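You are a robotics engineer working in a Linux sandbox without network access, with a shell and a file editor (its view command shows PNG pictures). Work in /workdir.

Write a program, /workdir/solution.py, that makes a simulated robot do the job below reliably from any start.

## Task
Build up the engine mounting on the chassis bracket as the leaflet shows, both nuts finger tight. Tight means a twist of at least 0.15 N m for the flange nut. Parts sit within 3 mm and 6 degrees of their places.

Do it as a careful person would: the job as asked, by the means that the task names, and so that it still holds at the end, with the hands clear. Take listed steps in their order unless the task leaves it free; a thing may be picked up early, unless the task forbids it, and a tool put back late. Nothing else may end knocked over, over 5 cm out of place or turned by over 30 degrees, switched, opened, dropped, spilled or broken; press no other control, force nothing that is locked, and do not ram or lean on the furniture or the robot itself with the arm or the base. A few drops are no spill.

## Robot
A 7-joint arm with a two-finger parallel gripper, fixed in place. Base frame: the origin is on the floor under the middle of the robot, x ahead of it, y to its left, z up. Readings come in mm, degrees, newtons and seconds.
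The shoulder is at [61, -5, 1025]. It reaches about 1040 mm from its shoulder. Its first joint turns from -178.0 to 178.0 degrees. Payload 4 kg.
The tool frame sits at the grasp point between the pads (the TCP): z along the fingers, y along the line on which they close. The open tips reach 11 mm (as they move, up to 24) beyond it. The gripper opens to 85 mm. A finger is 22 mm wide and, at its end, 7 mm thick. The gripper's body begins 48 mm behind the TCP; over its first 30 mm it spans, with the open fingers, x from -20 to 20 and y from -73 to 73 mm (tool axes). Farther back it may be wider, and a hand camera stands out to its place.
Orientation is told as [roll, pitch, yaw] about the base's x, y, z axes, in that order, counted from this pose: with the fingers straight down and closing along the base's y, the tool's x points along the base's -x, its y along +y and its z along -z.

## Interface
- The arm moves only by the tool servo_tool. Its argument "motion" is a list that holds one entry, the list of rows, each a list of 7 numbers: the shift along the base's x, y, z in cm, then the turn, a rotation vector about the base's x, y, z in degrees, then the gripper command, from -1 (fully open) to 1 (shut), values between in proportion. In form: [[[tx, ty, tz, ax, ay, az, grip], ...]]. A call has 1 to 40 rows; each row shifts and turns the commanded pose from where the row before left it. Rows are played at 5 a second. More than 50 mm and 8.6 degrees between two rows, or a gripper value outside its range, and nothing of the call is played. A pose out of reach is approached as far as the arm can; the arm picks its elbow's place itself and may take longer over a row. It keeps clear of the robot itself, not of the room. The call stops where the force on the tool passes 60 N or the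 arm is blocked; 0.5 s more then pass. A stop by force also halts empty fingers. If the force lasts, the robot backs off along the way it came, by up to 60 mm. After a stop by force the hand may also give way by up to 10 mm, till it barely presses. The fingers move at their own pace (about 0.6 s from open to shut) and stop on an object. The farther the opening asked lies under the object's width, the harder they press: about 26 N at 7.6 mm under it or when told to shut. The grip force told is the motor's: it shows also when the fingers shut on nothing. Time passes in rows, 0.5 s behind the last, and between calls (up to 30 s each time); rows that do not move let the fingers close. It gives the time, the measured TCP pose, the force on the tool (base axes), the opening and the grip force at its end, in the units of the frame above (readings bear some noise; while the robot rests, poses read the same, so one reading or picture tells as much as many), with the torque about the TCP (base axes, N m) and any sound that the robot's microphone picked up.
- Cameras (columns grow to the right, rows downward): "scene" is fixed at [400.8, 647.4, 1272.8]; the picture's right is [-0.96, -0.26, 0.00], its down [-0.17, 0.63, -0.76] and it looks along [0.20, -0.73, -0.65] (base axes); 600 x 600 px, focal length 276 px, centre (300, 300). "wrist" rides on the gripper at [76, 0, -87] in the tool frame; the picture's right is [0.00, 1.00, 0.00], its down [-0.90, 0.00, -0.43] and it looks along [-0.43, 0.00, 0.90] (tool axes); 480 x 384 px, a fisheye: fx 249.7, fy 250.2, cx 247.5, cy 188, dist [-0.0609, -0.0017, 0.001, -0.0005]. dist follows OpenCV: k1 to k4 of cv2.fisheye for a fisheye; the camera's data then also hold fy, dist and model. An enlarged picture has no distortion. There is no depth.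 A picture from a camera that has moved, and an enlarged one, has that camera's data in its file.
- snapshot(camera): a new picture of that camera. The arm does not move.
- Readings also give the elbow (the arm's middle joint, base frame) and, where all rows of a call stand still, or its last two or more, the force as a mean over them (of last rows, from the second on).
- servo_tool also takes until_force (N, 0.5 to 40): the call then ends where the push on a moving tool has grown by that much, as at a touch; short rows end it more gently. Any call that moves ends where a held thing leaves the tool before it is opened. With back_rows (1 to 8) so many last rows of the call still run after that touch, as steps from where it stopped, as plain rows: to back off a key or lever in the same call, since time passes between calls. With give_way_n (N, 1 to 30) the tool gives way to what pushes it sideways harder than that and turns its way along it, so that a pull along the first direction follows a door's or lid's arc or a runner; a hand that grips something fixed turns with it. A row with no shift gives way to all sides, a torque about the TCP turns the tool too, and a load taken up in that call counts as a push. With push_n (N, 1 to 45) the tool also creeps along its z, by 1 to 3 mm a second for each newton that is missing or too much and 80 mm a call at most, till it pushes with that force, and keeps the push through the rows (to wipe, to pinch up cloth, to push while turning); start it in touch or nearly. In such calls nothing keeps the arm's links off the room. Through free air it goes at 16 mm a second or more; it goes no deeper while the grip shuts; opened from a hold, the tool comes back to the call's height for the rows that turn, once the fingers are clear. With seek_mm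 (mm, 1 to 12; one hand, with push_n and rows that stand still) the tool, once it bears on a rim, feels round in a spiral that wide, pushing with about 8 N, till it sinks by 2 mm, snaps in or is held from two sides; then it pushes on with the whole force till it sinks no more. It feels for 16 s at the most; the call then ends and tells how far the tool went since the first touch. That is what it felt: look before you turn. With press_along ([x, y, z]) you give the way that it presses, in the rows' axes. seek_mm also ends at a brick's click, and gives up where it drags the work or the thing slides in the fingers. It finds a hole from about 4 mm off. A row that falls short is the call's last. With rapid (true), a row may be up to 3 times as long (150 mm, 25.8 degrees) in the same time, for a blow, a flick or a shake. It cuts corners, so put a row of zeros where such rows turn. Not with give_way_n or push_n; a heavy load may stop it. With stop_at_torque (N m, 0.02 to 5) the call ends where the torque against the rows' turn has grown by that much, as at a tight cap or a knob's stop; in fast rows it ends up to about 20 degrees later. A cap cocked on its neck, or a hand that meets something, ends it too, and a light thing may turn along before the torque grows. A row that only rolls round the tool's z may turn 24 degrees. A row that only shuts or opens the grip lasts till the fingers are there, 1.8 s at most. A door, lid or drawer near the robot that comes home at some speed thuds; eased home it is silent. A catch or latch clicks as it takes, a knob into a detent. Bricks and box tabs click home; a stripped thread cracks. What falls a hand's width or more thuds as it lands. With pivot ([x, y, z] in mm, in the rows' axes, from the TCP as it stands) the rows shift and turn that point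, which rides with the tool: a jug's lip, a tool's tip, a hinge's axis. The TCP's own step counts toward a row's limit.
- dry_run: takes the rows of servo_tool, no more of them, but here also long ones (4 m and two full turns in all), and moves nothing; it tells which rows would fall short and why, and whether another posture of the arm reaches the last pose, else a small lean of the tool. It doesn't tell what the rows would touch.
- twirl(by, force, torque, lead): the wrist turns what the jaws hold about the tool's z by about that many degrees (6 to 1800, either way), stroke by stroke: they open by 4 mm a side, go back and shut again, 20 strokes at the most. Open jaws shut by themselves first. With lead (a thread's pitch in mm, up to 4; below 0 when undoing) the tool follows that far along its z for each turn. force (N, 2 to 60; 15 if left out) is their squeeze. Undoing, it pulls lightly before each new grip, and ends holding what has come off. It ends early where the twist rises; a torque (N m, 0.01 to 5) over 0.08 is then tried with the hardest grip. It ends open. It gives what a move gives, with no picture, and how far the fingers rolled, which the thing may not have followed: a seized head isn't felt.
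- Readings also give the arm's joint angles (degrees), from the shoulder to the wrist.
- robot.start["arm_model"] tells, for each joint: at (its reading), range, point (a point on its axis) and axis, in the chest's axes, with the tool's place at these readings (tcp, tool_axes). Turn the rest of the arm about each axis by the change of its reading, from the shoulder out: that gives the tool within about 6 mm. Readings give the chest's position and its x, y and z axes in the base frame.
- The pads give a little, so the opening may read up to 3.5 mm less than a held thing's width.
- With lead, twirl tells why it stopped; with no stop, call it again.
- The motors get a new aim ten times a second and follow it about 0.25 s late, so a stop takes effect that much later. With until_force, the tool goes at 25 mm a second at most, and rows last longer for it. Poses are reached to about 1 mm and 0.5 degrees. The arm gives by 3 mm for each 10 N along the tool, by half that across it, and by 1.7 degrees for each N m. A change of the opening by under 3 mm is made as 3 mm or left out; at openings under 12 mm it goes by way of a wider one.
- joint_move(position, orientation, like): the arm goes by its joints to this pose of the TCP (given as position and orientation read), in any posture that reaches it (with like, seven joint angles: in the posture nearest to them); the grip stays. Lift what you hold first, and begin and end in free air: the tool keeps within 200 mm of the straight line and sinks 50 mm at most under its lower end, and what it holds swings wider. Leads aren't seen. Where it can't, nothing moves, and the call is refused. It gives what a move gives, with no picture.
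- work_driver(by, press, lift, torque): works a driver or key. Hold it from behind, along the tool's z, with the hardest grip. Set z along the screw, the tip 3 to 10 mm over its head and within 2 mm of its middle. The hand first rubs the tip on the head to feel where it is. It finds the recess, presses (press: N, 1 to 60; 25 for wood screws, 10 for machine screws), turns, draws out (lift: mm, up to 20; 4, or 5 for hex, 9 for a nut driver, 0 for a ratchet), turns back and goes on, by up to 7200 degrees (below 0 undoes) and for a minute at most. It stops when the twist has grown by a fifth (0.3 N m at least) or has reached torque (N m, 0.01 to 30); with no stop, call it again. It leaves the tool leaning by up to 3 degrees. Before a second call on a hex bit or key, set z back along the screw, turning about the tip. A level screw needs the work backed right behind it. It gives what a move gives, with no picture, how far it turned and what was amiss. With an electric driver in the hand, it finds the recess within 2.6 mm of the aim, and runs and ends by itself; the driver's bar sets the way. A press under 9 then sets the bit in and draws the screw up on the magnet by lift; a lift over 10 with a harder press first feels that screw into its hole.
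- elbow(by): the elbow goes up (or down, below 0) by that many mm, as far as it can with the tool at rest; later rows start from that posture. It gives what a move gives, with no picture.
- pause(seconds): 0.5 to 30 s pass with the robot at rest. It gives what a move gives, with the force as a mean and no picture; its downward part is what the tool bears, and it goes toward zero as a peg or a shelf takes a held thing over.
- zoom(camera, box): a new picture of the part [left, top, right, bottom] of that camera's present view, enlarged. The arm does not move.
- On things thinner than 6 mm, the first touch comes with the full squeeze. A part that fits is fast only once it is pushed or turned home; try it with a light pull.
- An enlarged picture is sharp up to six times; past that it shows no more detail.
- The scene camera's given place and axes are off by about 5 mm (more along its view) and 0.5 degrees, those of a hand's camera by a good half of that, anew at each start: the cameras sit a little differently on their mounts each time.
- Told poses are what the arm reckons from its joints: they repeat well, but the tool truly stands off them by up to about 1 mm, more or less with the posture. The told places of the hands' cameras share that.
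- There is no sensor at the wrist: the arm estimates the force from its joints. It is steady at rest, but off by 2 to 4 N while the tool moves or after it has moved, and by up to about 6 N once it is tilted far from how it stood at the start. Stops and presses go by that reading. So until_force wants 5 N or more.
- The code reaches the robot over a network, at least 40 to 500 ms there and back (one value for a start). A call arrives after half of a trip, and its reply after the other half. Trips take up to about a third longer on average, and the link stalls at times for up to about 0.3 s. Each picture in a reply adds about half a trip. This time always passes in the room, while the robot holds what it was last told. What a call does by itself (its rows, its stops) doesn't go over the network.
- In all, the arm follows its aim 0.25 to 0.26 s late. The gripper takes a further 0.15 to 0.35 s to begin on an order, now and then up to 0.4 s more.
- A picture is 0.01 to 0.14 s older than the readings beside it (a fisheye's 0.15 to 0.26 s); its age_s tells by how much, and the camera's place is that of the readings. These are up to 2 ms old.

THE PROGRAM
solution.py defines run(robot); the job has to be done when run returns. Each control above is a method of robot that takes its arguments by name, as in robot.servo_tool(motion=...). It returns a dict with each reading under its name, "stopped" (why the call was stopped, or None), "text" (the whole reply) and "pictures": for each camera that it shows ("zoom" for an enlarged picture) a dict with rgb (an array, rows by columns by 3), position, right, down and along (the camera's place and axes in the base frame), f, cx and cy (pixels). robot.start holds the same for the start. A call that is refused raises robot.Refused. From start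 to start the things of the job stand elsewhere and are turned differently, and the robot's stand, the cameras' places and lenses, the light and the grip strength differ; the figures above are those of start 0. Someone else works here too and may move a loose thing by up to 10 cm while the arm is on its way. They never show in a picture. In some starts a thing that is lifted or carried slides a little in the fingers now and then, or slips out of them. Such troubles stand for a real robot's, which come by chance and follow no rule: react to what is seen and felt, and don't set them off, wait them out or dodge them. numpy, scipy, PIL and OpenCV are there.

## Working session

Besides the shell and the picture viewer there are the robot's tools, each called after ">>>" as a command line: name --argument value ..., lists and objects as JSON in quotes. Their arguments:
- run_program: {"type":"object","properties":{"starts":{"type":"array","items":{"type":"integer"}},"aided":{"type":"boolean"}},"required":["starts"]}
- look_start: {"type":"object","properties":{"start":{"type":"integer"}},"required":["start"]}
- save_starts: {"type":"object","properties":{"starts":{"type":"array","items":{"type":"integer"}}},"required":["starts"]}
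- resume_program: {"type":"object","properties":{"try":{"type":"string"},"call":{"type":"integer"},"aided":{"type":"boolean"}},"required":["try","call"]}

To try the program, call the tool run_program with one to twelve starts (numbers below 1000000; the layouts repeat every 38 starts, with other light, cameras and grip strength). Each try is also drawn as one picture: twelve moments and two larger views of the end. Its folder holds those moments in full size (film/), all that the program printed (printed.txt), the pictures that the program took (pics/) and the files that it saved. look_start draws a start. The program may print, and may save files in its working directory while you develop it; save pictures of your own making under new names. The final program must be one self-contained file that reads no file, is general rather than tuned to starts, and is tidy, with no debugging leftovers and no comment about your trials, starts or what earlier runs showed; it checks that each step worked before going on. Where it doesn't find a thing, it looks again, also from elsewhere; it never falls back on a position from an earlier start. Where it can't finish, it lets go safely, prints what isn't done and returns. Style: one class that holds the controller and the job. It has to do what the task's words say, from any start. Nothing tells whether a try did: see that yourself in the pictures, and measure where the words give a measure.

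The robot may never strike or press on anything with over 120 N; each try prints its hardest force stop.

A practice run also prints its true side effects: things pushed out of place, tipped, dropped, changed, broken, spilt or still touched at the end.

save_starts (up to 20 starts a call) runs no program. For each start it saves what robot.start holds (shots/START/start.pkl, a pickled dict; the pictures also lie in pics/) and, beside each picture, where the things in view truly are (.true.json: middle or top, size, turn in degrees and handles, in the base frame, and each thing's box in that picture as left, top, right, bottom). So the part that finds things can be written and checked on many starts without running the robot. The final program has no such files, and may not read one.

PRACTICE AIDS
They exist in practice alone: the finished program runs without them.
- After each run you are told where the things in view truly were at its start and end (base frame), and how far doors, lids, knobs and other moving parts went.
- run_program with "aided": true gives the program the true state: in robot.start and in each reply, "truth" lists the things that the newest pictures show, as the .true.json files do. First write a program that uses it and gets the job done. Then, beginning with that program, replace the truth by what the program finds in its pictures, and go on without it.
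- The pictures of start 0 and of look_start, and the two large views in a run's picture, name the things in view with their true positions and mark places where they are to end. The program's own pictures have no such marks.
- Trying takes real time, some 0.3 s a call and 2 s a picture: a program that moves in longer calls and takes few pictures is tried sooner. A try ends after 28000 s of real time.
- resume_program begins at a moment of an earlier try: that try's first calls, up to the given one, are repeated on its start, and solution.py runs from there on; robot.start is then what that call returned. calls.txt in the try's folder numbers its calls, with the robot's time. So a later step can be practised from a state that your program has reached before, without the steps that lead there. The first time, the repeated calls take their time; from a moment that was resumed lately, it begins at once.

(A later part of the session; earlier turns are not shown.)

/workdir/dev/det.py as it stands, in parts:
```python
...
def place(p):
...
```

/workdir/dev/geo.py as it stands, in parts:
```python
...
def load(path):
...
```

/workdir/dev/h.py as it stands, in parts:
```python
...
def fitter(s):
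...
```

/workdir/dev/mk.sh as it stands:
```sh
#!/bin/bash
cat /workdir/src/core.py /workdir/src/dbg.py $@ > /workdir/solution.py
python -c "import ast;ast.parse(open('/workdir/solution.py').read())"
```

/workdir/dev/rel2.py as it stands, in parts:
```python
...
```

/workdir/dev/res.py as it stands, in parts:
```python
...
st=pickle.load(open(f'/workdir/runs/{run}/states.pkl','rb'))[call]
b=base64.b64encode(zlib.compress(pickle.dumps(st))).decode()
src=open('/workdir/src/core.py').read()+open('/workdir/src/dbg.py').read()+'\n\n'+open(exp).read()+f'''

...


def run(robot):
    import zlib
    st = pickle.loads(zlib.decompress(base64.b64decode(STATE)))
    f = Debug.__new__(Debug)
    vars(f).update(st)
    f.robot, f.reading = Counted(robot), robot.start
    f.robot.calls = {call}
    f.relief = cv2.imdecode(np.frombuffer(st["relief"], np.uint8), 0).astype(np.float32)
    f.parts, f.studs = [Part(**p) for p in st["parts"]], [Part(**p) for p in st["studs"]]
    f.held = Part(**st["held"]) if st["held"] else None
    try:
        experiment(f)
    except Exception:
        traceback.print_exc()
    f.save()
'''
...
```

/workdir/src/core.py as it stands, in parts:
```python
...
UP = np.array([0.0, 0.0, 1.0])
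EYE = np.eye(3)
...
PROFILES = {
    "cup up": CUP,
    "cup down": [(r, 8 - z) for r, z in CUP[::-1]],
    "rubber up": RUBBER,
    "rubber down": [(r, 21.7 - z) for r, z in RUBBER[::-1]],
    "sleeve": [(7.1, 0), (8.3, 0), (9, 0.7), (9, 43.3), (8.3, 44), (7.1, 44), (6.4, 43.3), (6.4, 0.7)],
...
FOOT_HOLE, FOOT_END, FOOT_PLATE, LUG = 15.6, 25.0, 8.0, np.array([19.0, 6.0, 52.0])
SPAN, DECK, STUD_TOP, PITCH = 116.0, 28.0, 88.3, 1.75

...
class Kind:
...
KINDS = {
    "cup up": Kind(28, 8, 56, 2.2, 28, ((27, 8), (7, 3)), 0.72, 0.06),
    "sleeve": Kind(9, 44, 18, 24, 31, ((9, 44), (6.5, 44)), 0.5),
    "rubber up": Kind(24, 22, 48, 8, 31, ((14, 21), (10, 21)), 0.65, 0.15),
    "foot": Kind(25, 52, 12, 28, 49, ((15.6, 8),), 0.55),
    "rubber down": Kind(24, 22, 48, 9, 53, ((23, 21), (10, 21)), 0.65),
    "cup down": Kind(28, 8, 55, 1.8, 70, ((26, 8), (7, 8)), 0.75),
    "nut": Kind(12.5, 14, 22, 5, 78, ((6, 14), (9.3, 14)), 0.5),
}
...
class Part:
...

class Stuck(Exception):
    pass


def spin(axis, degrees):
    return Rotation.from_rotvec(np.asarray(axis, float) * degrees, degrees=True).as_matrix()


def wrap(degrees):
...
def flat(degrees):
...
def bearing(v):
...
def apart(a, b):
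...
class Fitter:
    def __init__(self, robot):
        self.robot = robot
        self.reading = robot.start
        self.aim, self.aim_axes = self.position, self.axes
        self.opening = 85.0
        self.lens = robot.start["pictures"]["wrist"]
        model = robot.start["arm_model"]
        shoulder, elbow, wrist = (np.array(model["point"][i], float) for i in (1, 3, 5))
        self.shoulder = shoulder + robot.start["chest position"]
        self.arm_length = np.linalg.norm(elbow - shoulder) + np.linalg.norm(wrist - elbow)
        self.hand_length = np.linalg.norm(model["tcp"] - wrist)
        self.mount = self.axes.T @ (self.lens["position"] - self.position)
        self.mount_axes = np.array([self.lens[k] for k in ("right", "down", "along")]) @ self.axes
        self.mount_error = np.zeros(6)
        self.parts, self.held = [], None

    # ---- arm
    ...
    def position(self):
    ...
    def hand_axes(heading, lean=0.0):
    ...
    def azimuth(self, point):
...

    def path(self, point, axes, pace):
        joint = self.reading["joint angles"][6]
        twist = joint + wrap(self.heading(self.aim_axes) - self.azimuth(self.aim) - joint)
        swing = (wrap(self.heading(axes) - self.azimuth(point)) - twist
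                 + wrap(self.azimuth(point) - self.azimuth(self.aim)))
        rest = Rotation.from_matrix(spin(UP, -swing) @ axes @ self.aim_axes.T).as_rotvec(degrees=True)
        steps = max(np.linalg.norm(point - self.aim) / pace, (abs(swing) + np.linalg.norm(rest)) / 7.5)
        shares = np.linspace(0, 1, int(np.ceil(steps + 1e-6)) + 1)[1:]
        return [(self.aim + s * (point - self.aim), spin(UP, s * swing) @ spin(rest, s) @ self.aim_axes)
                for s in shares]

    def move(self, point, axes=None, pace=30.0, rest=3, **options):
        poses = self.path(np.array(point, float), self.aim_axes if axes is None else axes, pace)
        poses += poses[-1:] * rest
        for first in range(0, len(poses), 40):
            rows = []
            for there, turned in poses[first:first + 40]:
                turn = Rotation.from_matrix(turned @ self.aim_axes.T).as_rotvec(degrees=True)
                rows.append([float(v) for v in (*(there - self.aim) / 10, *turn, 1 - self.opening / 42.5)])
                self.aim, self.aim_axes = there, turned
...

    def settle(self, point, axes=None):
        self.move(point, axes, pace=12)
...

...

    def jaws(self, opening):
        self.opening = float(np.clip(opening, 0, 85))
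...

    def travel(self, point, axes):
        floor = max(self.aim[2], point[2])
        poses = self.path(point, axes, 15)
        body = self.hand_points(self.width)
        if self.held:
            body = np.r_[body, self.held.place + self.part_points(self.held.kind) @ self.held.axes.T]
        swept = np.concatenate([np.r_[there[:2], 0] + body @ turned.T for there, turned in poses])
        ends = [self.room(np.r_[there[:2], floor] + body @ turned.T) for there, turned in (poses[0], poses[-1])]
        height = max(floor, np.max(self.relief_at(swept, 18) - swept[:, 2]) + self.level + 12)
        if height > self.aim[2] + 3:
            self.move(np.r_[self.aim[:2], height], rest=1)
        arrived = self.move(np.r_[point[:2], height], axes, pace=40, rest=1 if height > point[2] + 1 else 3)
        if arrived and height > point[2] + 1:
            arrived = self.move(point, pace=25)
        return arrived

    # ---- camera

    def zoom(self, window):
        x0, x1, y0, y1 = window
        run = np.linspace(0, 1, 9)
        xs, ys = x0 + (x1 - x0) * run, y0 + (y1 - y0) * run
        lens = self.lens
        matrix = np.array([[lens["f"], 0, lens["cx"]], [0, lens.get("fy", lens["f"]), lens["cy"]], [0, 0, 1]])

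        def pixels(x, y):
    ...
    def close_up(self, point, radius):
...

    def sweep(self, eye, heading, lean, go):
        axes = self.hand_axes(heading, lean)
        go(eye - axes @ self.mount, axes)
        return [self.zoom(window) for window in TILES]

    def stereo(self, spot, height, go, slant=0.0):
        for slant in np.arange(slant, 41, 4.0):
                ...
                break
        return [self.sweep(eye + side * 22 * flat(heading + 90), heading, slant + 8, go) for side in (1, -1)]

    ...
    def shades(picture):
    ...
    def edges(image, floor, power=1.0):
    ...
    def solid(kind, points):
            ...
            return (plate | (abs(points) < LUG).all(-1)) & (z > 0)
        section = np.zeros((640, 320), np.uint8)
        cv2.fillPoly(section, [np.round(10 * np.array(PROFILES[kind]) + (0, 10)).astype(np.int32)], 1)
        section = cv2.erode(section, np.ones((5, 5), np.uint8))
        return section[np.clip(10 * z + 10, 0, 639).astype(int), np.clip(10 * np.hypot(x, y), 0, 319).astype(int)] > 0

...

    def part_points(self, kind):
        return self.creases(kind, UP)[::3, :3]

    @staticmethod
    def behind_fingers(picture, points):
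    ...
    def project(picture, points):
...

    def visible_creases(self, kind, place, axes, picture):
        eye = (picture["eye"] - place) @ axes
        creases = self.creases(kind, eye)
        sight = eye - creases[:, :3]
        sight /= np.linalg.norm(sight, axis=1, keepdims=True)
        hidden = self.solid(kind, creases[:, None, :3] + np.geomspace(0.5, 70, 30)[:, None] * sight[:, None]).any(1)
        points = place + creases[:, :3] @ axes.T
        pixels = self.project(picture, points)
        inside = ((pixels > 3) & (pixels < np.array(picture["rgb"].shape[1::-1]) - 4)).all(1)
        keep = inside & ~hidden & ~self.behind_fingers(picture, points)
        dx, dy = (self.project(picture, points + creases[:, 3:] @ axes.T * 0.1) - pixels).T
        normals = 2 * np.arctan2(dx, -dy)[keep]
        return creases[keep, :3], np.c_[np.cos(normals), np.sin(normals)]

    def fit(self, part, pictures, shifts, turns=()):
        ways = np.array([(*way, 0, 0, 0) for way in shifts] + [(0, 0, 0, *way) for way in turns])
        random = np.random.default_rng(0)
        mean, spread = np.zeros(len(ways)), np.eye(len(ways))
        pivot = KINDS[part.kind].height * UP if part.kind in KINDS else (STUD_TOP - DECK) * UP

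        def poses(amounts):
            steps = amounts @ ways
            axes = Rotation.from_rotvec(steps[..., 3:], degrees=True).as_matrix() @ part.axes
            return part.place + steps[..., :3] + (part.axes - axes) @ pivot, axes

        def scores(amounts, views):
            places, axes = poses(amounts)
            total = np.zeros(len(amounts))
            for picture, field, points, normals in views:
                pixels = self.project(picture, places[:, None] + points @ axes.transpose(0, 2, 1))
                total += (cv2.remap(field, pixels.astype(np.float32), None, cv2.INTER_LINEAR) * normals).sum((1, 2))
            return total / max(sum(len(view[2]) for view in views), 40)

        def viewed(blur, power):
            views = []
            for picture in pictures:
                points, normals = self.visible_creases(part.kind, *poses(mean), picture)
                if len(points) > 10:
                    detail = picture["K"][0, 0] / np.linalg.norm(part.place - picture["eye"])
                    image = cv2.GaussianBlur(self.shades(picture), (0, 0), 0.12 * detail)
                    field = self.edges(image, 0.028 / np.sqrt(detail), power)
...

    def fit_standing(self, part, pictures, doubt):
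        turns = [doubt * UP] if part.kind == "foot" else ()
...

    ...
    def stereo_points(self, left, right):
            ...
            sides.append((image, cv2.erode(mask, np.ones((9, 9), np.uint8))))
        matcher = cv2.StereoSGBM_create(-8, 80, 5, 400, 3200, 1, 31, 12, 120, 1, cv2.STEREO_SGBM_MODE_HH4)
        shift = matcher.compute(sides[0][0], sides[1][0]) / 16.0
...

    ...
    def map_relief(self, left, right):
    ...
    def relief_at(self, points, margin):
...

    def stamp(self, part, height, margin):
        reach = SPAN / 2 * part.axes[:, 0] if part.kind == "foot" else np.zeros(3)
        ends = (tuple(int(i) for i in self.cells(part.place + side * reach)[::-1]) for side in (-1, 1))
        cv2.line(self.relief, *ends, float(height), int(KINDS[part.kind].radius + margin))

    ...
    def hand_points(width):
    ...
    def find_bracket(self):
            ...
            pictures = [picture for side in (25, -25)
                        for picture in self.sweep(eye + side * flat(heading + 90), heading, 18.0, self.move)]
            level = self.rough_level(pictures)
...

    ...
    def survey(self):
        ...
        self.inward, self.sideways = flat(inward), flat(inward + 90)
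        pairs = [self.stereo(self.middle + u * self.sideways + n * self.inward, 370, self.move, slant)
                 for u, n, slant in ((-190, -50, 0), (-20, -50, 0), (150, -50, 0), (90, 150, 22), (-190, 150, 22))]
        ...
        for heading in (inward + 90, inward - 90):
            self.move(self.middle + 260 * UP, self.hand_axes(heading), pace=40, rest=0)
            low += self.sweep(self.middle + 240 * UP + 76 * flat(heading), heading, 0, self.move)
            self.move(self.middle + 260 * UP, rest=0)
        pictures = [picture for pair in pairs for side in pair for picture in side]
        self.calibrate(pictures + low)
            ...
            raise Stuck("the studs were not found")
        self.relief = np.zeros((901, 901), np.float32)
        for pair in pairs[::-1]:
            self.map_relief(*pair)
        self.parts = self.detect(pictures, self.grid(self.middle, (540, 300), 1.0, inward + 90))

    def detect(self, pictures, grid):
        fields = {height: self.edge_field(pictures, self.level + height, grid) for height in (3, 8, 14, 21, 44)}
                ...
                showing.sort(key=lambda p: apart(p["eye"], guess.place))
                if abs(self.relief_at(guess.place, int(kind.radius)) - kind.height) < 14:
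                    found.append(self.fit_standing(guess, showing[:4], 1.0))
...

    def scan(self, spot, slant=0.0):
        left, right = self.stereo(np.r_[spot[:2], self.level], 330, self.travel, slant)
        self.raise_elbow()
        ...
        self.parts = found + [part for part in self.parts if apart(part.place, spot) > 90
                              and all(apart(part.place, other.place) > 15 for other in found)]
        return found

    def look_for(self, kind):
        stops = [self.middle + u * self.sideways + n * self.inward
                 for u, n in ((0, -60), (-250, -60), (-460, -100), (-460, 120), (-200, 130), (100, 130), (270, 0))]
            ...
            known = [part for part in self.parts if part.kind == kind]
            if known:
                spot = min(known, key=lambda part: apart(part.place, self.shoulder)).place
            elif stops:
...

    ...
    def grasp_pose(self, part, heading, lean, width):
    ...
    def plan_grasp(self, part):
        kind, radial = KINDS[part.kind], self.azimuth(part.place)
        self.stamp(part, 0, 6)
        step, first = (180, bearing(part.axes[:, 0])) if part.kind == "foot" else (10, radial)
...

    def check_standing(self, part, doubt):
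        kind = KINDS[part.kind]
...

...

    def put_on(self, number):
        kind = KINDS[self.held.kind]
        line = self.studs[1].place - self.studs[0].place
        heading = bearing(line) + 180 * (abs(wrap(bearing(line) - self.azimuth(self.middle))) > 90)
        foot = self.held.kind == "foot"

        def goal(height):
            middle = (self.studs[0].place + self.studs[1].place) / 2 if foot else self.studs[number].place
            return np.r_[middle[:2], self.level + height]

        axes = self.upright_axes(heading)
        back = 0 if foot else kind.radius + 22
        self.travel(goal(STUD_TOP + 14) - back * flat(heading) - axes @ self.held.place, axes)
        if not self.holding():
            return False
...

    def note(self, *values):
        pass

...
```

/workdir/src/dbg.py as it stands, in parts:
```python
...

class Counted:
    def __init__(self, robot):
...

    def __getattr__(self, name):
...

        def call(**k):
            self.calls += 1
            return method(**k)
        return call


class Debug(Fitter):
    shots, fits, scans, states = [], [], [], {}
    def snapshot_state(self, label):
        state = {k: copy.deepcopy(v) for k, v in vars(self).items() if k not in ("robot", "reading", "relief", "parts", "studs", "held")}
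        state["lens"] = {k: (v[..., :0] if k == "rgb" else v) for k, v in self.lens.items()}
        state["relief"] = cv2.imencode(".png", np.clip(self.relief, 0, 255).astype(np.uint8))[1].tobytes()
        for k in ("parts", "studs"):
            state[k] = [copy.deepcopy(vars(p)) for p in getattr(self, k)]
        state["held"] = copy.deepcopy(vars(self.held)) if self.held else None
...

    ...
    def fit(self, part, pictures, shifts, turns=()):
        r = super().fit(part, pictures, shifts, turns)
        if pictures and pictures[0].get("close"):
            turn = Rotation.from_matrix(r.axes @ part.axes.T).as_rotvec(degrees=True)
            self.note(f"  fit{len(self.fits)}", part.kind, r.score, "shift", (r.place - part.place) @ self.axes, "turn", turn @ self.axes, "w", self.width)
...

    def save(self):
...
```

View /tmp/m.png

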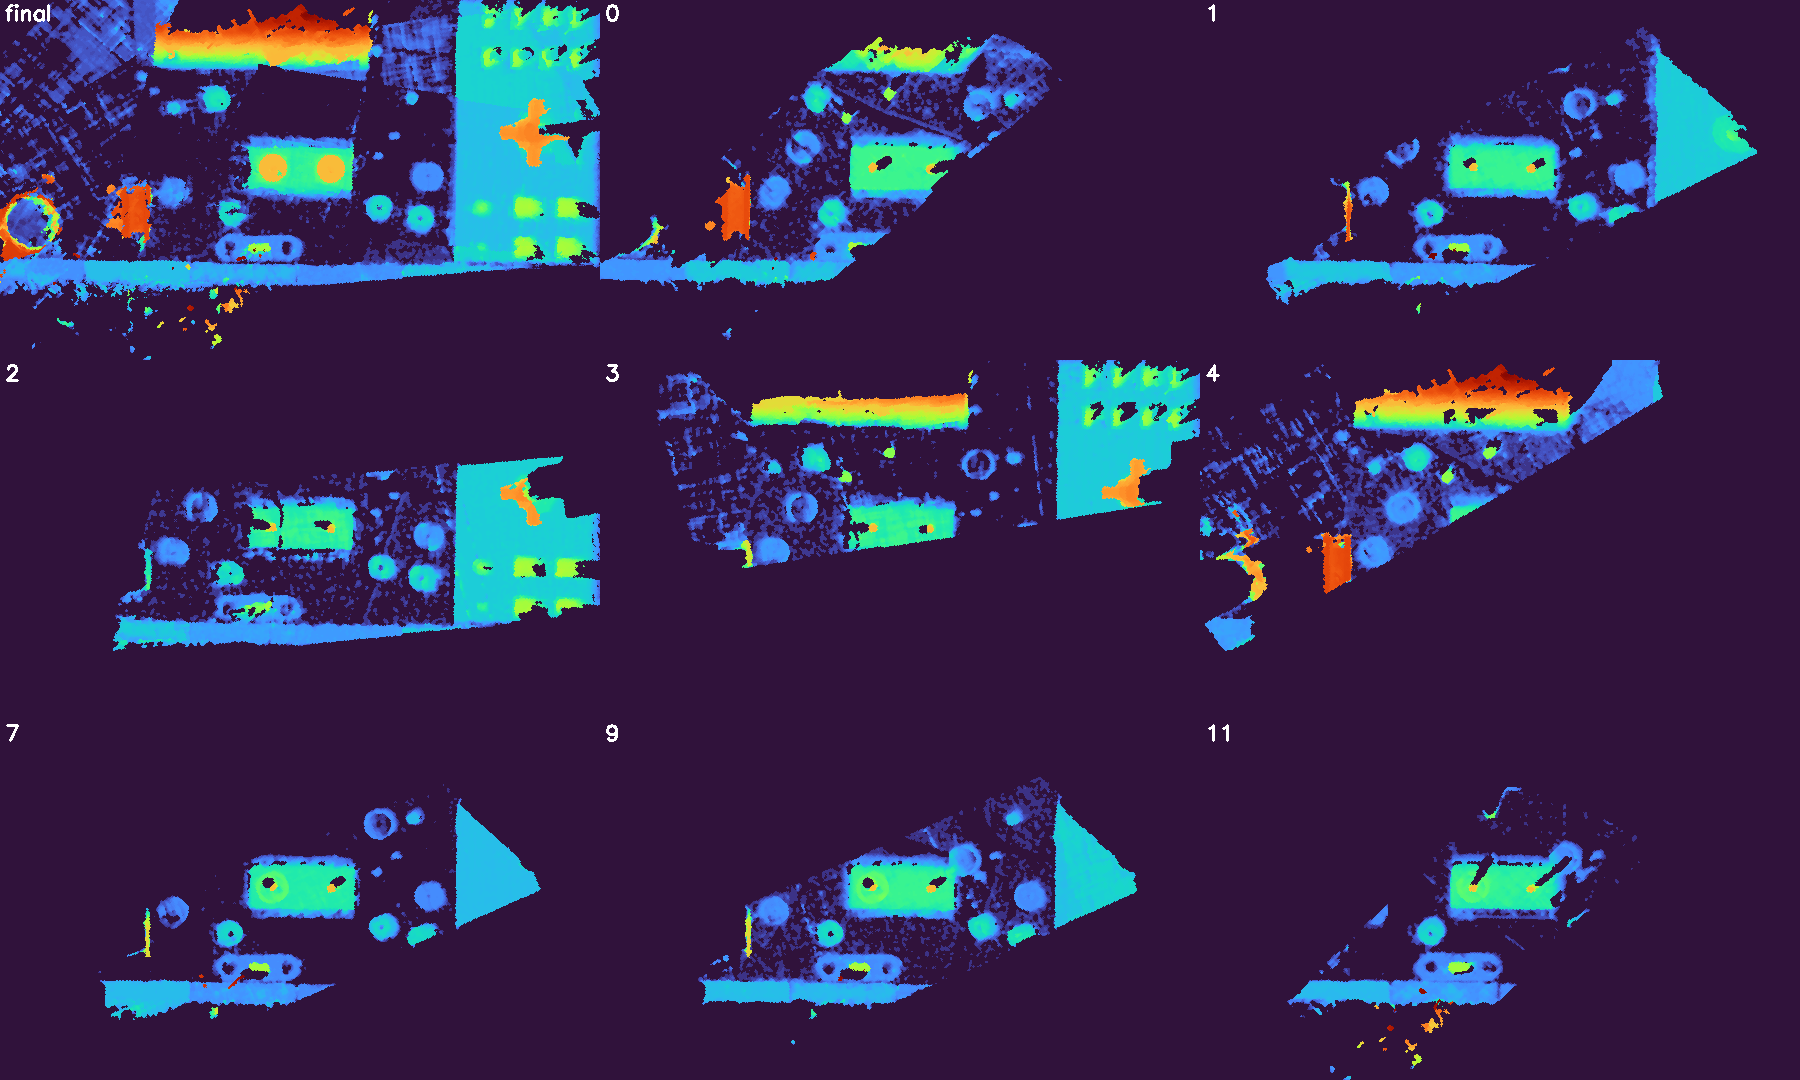

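```bash
cd /workdir && cp src/core.py dev/core_v1.py && python - <<'EOF'
s=open('src/core.py').read()
def rep(a,b):
    global s
    assert s.count(a)==1,(s.count(a),a)
    s=s.replace(a,b)
def between(a,b,new):
    global s
    i=s.index(a); j=s.index(b,i) if b else len(s)
    s=s[:i]+new+s[j:]

rep('''class Stuck(Exception):
    pass
''','''class Stuck(Exception):
    """The job cannot go on."""


class Dropped(Exception):
    """The held part has left the fingers."""
''')
rep('Kind(12.5, 14, 22, 5, 78','Kind(12.5, 14, 21, 7, 78')
rep('''        self.parts, self.held = [], None
''','''        self.level, self.middle = 0.0, self.position
        self.relief = np.zeros((901, 901), np.float32)
        self.parts, self.studs, self.built = [], [], []
        self.held = self.lost = None
''')
between('    def path(self','    def settle(','''    def path(self, point, axes, pace, unwind=False):
        swing = 0.0
        if unwind:
            joint = self.reading["joint angles"][6]
            twist = joint + wrap(self.heading(self.aim_axes) - self.azimuth(self.aim) - joint)
            swing = (wrap(self.heading(axes) - self.azimuth(point)) - twist
                     + wrap(self.azimuth(point) - self.azimuth(self.aim)))
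        rest = Rotation.from_matrix(spin(UP, -swing) @ axes @ self.aim_axes.T).as_rotvec(degrees=True)
        steps = max(np.linalg.norm(point - self.aim) / pace, (abs(swing) + np.linalg.norm(rest)) / 7.5)
        shares = np.linspace(0, 1, int(np.ceil(steps + 1e-6)) + 1)[1:]
        return [(self.aim + s * (point - self.aim), spin(UP, s * swing) @ spin(rest, s) @ self.aim_axes)
                for s in shares]

    def play(self, poses, rest, **options):
        poses, arrived = poses + poses[-1:] * rest, True
        while poses and arrived:
            rows = []
            for there, turned in poses[:40]:
                turn = Rotation.from_matrix(turned @ self.aim_axes.T).as_rotvec(degrees=True)
                rows.append([float(v) for v in (*(there - self.aim) / 10, *turn, 1 - self.opening / 42.5)])
                self.aim, self.aim_axes = there, turned
            poses, self.reading = poses[40:], self.robot.servo_tool(motion=[rows], **options)
            if self.reading["stopped"] or np.linalg.norm(self.position - self.aim) > 8:
                self.aim, self.aim_axes, arrived = self.position, self.axes, False
        if self.held and not self.holding(self.held.kind):
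            raise Dropped
        return arrived

    def move(self, point, axes=None, pace=30.0, rest=3, **options):
        return self.play(self.path(point, self.aim_axes if axes is None else axes, pace), rest, **options)

''')
between('    def travel(self','    # ---- camera','''    def travel(self, point, axes):
        pace, climb = (14, 25) if self.held else (40, 0)
        body = self.hand_points(self.width)
        if self.held:
            body = np.r_[body, self.held.place + self.creases(self.held.kind, UP)[::3, :3] @ self.held.axes.T]
        for _ in range(3):
            poses = [(self.aim, self.aim_axes)] + self.path(np.r_[point[:2], self.aim[2]], axes, pace, unwind=True)
            swept = np.array([np.r_[there[:2], 0] + body @ turned.T for there, turned in poses])
            needs = self.level + 12 + (np.maximum(self.relief_at(swept, 18), 14) - swept[..., 2]).max(1)
            needs[[0, -1]] = np.maximum(needs[[0, -1]], (self.aim[2], point[2]))
            steps = np.arange(len(poses))
            heights = (needs - climb * abs(steps - steps[:, None])).max(1)
            if heights[0] > self.aim[2] + 3:
                self.move(np.r_[self.aim[:2], heights[0]], pace=pace, rest=1)
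            if self.aim[2] < heights[0] - 10:
                continue
            across = [(np.r_[there[:2], height], turned) for (there, turned), height in zip(poses, heights)]
            if heights[-1] < point[2] + 1:
                if self.play(across[1:], 3):
                    return True
            elif self.play(across[1:], 1) and self.move(point, pace=min(pace, 25)):
                return True
        return False

''')
rep('''    def sweep(self, eye, heading, lean, go):
        axes = self.hand_axes(heading, lean)
        go(eye - axes @ self.mount, axes)''','''    def sweep(self, eye, heading, lean):
        axes = self.hand_axes(heading, lean)
        self.travel(eye - axes @ self.mount, axes)''')
rep('def stereo(self, spot, height, go, slant=0.0):','def stereo(self, spot, height, slant=0.0):')
rep('heading, slant + 8, go) for side','heading, slant + 8) for side')
rep('heading, 18.0, self.move)]','heading, 18.0)]')
rep('370, self.move, slant)','370, slant)')
rep('330, self.travel, slant)','330, slant)')
rep('''            self.move(self.middle + 260 * UP, self.hand_axes(heading), pace=40, rest=0)
            low += self.sweep(self.middle + 240 * UP + 76 * flat(heading), heading, 0, self.move)
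            self.move(self.middle + 260 * UP, rest=0)
''','''            self.travel(self.middle + 260 * UP, self.hand_axes(heading))
            low += self.sweep(self.middle + 240 * UP + 76 * flat(heading), heading, 0)
            self.move(self.middle + 260 * UP, rest=0)
''')
rep('''        self.relief = np.zeros((901, 901), np.float32)
        for pair in pairs[::-1]:
            self.map_relief(*pair)
''','''        for pair in pairs[::-1]:
            self.map_relief(*pair)
        for stud in self.studs:
            self.stamp(stud, STUD_TOP, 10)
''')
rep('''        section = np.zeros((640, 320), np.uint8)
        cv2.fillPoly(section, [np.round(10 * np.array(PROFILES[kind]) + (0, 10)).astype(np.int32)], 1)
        section = cv2.erode(section, np.ones((5, 5), np.uint8))
        return section[np.clip''','''        section = np.zeros((640, 320), np.uint8)
        cv2.fillPoly(section, [np.round(10 * np.array(PROFILES[kind]) + (0, 10)).astype(np.int32)], 1)
        section = cv2.erode(section, np.ones((5, 5), np.uint8))
        return section[np.clip''')
rep('''    def part_points(self, kind):
        return self.creases(kind, UP)[::3, :3]

''','')
between('    def visible_creases(','    def fit_standing(','''    def visible_creases(self, kind, place, axes, picture):
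        creases = self.creases(kind, (picture["eye"] - place) @ axes)
        points = place + creases[:, :3] @ axes.T
        sight = picture["eye"] - points
        sight /= np.linalg.norm(sight, axis=1, keepdims=True)
        rays = points[:, None] + np.geomspace(0.5, 80, 50)[:, None] * sight[:, None]
        hidden = self.behind_fingers(picture, points)
        for other in [Part(kind, place, axes)] + self.built + self.studs * (kind != "stud"):
            if apart(other.place, place) < 70:
                hidden |= self.solid(other.kind, (rays - other.place) @ other.axes).any(1)
        pixels = self.project(picture, points)
        keep = ~hidden & ((pixels > 3) & (pixels < np.array(picture["rgb"].shape[1::-1]) - 4)).all(1)
        dx, dy = (self.project(picture, points + creases[:, 3:] @ axes.T * 0.1) - pixels).T
        normals = 2 * np.arctan2(dx, -dy)[keep]
        return creases[keep, :3], np.c_[np.cos(normals), np.sin(normals)]

    def fit(self, part, pictures, shifts, turns=()):
        ways = np.array([(*way, 0, 0, 0) for way in shifts] + [(0, 0, 0, *way) for way in turns])
        random = np.random.default_rng(0)
        mean, spread = np.zeros(len(ways)), np.eye(len(ways))
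        pivot = KINDS[part.kind].height / 2 * UP if part.kind in KINDS else UP

        def poses(amounts):
            steps = amounts @ ways
            axes = Rotation.from_rotvec(steps[..., 3:], degrees=True).as_matrix() @ part.axes
            return part.place + steps[..., :3] + (part.axes - axes) @ pivot, axes

        def scores(amounts, views):
            places, axes = poses(amounts)
            total = np.zeros(len(amounts))
            for picture, field, points, normals in views:
                pixels = self.project(picture, places[:, None] + points @ axes.transpose(0, 2, 1))
                total += (cv2.remap(field, pixels.astype(np.float32), None, cv2.INTER_LINEAR) * normals).sum((1, 2))
            return total / max(sum(len(view[2]) for view in views), 40)

        def viewed(blur, power):
            views = []
            for picture in pictures:
                points, normals = self.visible_creases(part.kind, *poses(mean), picture)
                if len(points) > 10:
                    detail = picture["K"][0, 0] / np.linalg.norm(part.place - picture["eye"])
                    image = cv2.GaussianBlur(self.shades(picture), (0, 0), 0.12 * detail)
                    field = self.edges(image, 0.028 / np.sqrt(detail), power)
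                    views.append((picture, cv2.GaussianBlur(field, (0, 0), blur * detail), points, normals))
            return views

        for blur, power, draws, rounds in ((0.6, 1.0, 150 * len(ways), 4), (0.1, 0.75, 60 * len(ways), 9)):
            views = viewed(blur, power)
            for _ in range(rounds):
                amounts = np.r_[random.multivariate_normal(mean, spread, draws), [mean]]
                merit = scores(amounts, views) * (1 - 0.006 * np.minimum((amounts ** 2).sum(1), 25))
                best = amounts[np.argsort(-merit)[:draws // 10]]
                mean, spread = best[:len(best) // 3].mean(0), 1.5 * np.cov(best.T) + 1e-6 * np.eye(len(ways))
            mean, spread = best[0], spread + 0.005 * np.eye(len(ways))
        return Part(part.kind, *poses(mean), float(scores(mean[None], viewed(0.1, 1.0))[0]))

''')
rep('cv2.StereoSGBM_create(-8, 80,','cv2.StereoSGBM_create(-40, 112,')
rep('''    def stamp(self, part, height, margin):''','''    def stamp(self, part, height, radius):''')
rep('float(height), int(KINDS[part.kind].radius + margin))','float(height), int(radius))')
rep('self.stamp(part, 0, 6)','self.stamp(part, 0, kind.radius + 6)')
rep('''                if abs(self.relief_at(guess.place, int(kind.radius)) - kind.height) < 14:''','''                if name == "foot" or abs(self.relief_at(guess.place, int(kind.radius)) - kind.height) < 14:''')
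rep('''                              and all(apart(part.place, other.place) > 15 for other in found)]
''','''                              and all(apart(part.place, other.place) > 15 for other in found)]
        for part in self.parts:
            if part.kind == "sleeve":
                self.stamp(part, KINDS["sleeve"].height, 10)
''')
rep('''            if known:
                spot = min''','''            if self.lost is not None:
                spot, self.lost = self.lost, None
            elif known:
                spot = min''')
between('    def check_standing(',None,'''    def look_at(self, part):
        kind = KINDS[part.kind]
        radius = 85 if part.kind == "foot" else np.hypot(kind.radius, kind.height / 2) + 10
        return [self.close_up(part.place + kind.height / 2 * part.axes[:, 2], radius)]

    def pick(self, part):
        kind = KINDS[part.kind]
        heading, lean, gap = self.plan_grasp(part)
        self.opening = kind.width + gap
        point, axes = self.grasp_pose(part, heading, lean, kind.width)
        if not self.travel(point + (kind.height - kind.tips + 25) * UP, axes):
            return False
        part = self.fit_standing(part, self.look_at(part), 2.0)
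        if part.score < 0.42:
            return False
        if part.kind == "foot":
            heading += (bearing(part.axes[:, 0]) - heading + 90) % 180 - 90
        point, axes = self.grasp_pose(part, heading, lean, kind.width)
        self.move(np.r_[point[:2], self.aim[2] - 10], axes, rest=1)
        if self.move(point, pace=5, until_force=9):
            self.settle(point)
            self.jaws(kind.width - 3 if "rubber" in part.kind else 0)
            if self.holding(part.kind):
                self.held = self.in_hand(self.fit_standing(self.squeezed(part), self.look_at(part), 1.0))
                self.parts = [other for other in self.parts if apart(other.place, part.place) > 15]
                self.move(self.aim + 15 * UP, pace=8, rest=1)
                return True
            self.jaws(kind.width + gap)
        self.move(self.aim + 50 * UP)
        return False

    def squeezed(self, part):
        ratio = self.width / KINDS[part.kind].width if "rubber" in part.kind else 1.0
        across = self.axes[:, 1]
        return Part(part.kind, part.place, (EYE + (ratio - 1) * np.outer(across, across)) @ part.axes)

    def in_hand(self, part):
        return Part(part.kind, (part.place - self.position) @ self.axes, self.axes.T @ part.axes, part.score)

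    def in_room(self, part):
        return Part(part.kind, self.position + self.axes @ part.place, self.axes @ part.axes, part.score)

    def holding(self, name):
        return self.reading["grip_force"] > 1.5 and abs(self.width - KINDS[name].width) < 6

    def check_held(self):
        part = self.in_room(self.held)
        pictures = self.look_at(part)
        x, y, _ = self.axes.T
        ray = part.place + KINDS[part.kind].height / 2 * part.axes[:, 2] - pictures[0]["eye"]
        ray /= np.linalg.norm(ray)
        fits = []
        for doubt in (1.0, 2.0, 3.5):
            fits.append(self.fit(part, pictures, [1.5 * doubt * np.cross(ray, y), 0.3 * y, 1.2 * doubt * ray],
                                 [0.7 * x, 2.5 * doubt * y]))
            if fits[-1].score > 0.7:
                break
        self.held = self.in_hand(max(fits, key=lambda found: found.score))

    # ---- placing

    def seat(self, name, number, height):
        line = self.studs[1].place - self.studs[0].place
        middle = self.studs[0].place + line / 2 if name == "foot" else self.studs[number].place
        return Part(name, np.r_[middle[:2], self.level + height], spin(UP, bearing(line)))

    def stud_heading(self):
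        heading = bearing(self.studs[1].place - self.studs[0].place)
        return heading + 180 * (abs(wrap(heading - self.azimuth(self.middle))) > 90)

    def holding_pose(self, goal, heading):
        axes = self.hand_axes(heading)
        axes = Rotation.align_vectors([UP], [axes @ self.held.axes[:, 2]])[0].as_matrix() @ axes
        return goal - axes @ self.held.place, axes

    def put_on(self, number):
        name, heading = self.held.kind, self.stud_heading()
        rest = STUD_TOP - 1.5 if name == "nut" else KINDS[name].seat
        for attempt in range(4):
            back = 0 if name == "foot" else KINDS[name].radius + 22
            beside = self.seat(name, number, STUD_TOP + 14).place - back * flat(heading)
            if not self.travel(*self.holding_pose(beside, heading)):
                raise Stuck(f"the {name} cannot be brought to the bracket")
            if name != "foot":
                end = self.close_up(self.seat(name, number, STUD_TOP - 6).place, 20)
                self.studs[number] = self.fit(self.studs[number], [end], 1.5 * EYE[:2])
            for _ in range(3):
                self.check_held()
                point, axes = self.holding_pose(self.seat(name, number, STUD_TOP + 6).place, heading)
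                if apart(point, self.position) < 0.45 and abs(point[2] - self.position[2]) < 3:
                    break
                self.settle(point, axes)
            top = self.aim
            self.move(top - (STUD_TOP + 11 - rest) * UP, pace=3, until_force=9)
            gap = self.in_room(self.held).place[2] - self.level - rest
            self.note("gap", gap, self.reading["force"], self.reading["stopped"])
            if gap < 2.8:
                self.let_go()
                return
            self.move(top + 8 * UP, pace=6, until_force=15)
        raise Stuck(f"the {name} does not go onto its stud")

    def let_go(self):
        self.held = None
        self.jaws(self.width + 11)
        self.move(np.r_[self.aim[:2], max(self.aim[2] + 25, self.level + 125)], pace=15, rest=1)

    def sits(self, name, number, height):
        part = self.seat(name, number, height)
        self.opening = 70
        self.travel(self.seat(name, number, 135).place, self.hand_axes(self.stud_heading()))
        found = self.fit(part, self.look_at(part), [0.5 * EYE[0], 0.5 * EYE[1], 1.5 * UP])
        return found.score > 0.45 and apart(found.place, part.place) < 2.5 and abs(found.place - part.place)[2] < 3.5

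    def tighten(self, number):
        nut = KINDS["nut"]
        self.opening = nut.width + 13
        point, axes = self.grasp_pose(self.seat("nut", number, STUD_TOP - 1.5), self.stud_heading(), 0, nut.width)
        self.move(point + 15 * UP, axes)
        self.move(point, pace=5, until_force=9)
        self.settle(point)
        stops = 0
        for _ in range(8):
            self.reading = self.robot.twirl(by=720, lead=PITCH, force=15, torque=TWIST)
            self.aim, self.aim_axes, self.opening = self.position, self.axes, self.width
            sunk = point[2] - self.position[2]
            self.note("twirl", sunk, self.reading["stopped"], self.reading.get("fingers rolled"), self.width, self.reading["joint angles"][6], self.reading["orientation"])
            stops += "torque" in (self.reading["stopped"] or "")
            if stops == 2 or sunk > STUD_TOP - nut.seat + 2:
                break
        self.let_go()
        return stops == 2

    def note(self, *values):
        pass

    def build_in(self, name, number):
        height = STUD_TOP - 1.5 if name == "nut" else KINDS[name].seat
        for _ in range(8):
            try:
                if not self.pick(self.look_for(name)):
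                    continue
                self.put_on(number)
                self.lost = self.seat(name, number, 0).place
            except Dropped:
                self.held, self.lost = None, self.position
                self.note("DROPPED", name, self.position - self.middle)
                if apart(self.position, self.seat(name, number, 0).place) > 60:
                    continue
            if self.sits(name, number, height):
                self.lost = None
                break
        else:
            raise Stuck(f"the {name} could not be put in")
        if name == "nut" and not (self.tighten(number) and self.sits(name, number, KINDS[name].seat)):
            raise Stuck("the nut did not come tight")
        self.built.append(self.seat(name, number, KINDS[name].seat))
        self.stamp(self.built[-1], max(STUD_TOP, KINDS[name].seat + KINDS[name].height), KINDS[name].radius)

    def job(self):
        self.find_bracket()
        self.survey()
        for name in KINDS:
            for number in range(1 if name == "foot" else 2):
                self.build_in(name, number)
        self.note("DONE")
''')
rep("SPAN, DECK, STUD_TOP, PITCH = 116.0, 28.0, 88.3, 1.75","SPAN, DECK, STUD_TOP, PITCH, TWIST = 116.0, 28.0, 88.3, 1.75, 0.3")
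open('src/core.py','w').write(s)

s=open('src/dbg.py').read()
between('    def move(self','    def jaws','''    def play(self, poses, rest, **options):
        ok = super().play(poses, rest, **options)
        if not ok and not (options.get("until_force") and "as much as was asked" in str(self.reading["stopped"])):
            self.note("  short", poses[-1][0], self.position, self.reading["stopped"], self.reading["joint angles"], self.reading["force"])
        return ok

''')
rep('''for k, v in vars(self).items() if k not in ("robot", "reading", "relief", "parts", "studs", "held")}''','''for k, v in vars(self).items() if k not in ("robot", "reading", "relief", "parts", "studs", "held", "built")}''')
rep('''        for k in ("parts", "studs"):
            state[k] = [copy''','''        for k in ("parts", "studs", "built"):
            state[k] = [copy''')
rep('''        for k in ("parts", "studs"):
            state[k] = [vars''','''        for k in ("parts", "studs", "built"):
            state[k] = [vars''')
between('    def put_on(self, number)','    def note(','''    def put_on(self, number):
        self.snapshot_state("before put_on " + self.held.kind)
        return super().put_on(number)

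    def look_for(self, kind):
        self.snapshot_state("look_for " + kind)
        return super().look_for(kind)

    def sits(self, *a):
        r = super().sits(*a)
        self.note("sits", *a, r)
        return r

''')
rep('''        if pictures and pictures[0].get("close"):''','''        if pictures and pictures[0].get("close"):
            pictures[0]["built"] = len(self.built)''')
rep('''    f.save()''','''    f.save()''')
rep('''        self.calls += 1
            return method(**k)''','''        self.calls += 1
            r = method(**k)
            extra = {a: b for a, b in r.items() if a not in USUAL}
            if extra:
                print("   extra", name, extra)
            return r''')
rep("class Counted:",'''USUAL = {"stopped", "time", "position", "orientation", "force", "mean force", "ft_torque", "gripper_width", "grip_force", "joint angles", "elbow",
         "chest position", "chest axes", "fingers rolled", "strokes", "text", "pictures", "truth"}


class Counted:''')
open('src/dbg.py','w').write(s)
s=open('dev/res.py').read()
rep('''f.parts, f.studs = [Part(**p) for p in st["parts"]], [Part(**p) for p in st["studs"]]''','''f.parts, f.studs, f.built = ([Part(**p) for p in st[k]] for k in ("parts", "studs", "built"))''')
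open('dev/res.py','w').write(s)
EOF
dev/mk.sh && cd dev && python rel2.py 012_start3 0 1 2 7 9 11 12 13 && cat > refit.py <<'EOF'
from h import *
import core_v1
for run in sys.argv[1:]:
    L=pickle.load(open(f'/workdir/runs/{run}/log.pkl','rb'))
    f=fitter(0); t=time.time(); d=[]
    for i,(a,b,pics,sh,tu) in enumerate(L['fits']):
        r=f.fit(Part(**a),pics,sh,tu)
        d.append(r.score-b['score'])
        if abs(d[-1])>0.04 or np.linalg.norm(r.place-b['place'])>0.8: print(run,i,a['kind'],len(sh)+len(tu),round(b['score'],2),round(r.score,2),(b['place']-a['place']),r.place-a['place'])
    print(np.mean(d),(time.time()-t)/len(d))
EOF
python refit.py 013_start2 012_start0
```

```text
013_start2 14 sleeve 3 0.66 0.68 [-0.52  1.36 -4.04] [-0.36 -0.18 -0.71]
013_start2 19 sleeve 3 0.68 0.71 [ 0.72  1.54 -3.44] [ 0.76 -0.28 -0.06]
013_start2 23 rubber up 5 0.77 0.84 [ 0.05 -0.42  0.95] [ 0.05 -0.03  0.49]
013_start2 24 rubber up 3 0.61 0.63 [0.33 0.13 1.36] [0.38 0.55 0.24]
013_start2 29 rubber up 3 0.68 0.74 [-0.23 -0.76  4.55] [-0.31 -0.28  0.81]
013_start2 38 rubber down 3 0.68 0.7 [ 0.41 -0.17  0.17] [ 0.38  0.12 -0.68]
013_start2 44 rubber down 5 0.76 0.8 [-0.51  0.   -0.55] [-0.51 -0.21 -0.28]
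0.005490694418550169 0.08018773794174194
012_start0 0 cup up 2 0.87 0.91 [0.26 0.2  0.  ] [0.24 0.19 0.  ]
012_start0 14 sleeve 3 0.65 0.71 [-0.45  0.87 -4.05] [ 0.46  0.17 -0.81]
012_start0 18 sleeve 5 0.73 0.89 [-0.78  0.83 -4.29] [-0.42  0.39  0.19]
012_start0 19 sleeve 3 0.77 0.78 [ 0.75 -0.54 -0.9 ] [ 0.86 -0.61  0.38]
012_start0 20 rubber up 2 0.8 0.86 [-0.18  0.45  0.  ] [-0.21  0.43  0.  ]
012_start0 21 rubber up 2 0.44 0.48 [-0.99  0.6   0.  ] [-1.01  0.61  0.  ]
012_start0 22 rubber up 2 0.05 0.03 [2.69 7.72 0.  ] [-0.94  4.73  0.  ]
012_start0 24 rubber up 2 0.47 0.45 [0.59 1.51 0.  ] [0.17 0.64 0.  ]
012_start0 26 rubber up 5 0.55 0.53 [-5.01  3.41 -9.63] [-1.26  0.36 -3.04]
0.016765527823814297 0.08053015779565882
```

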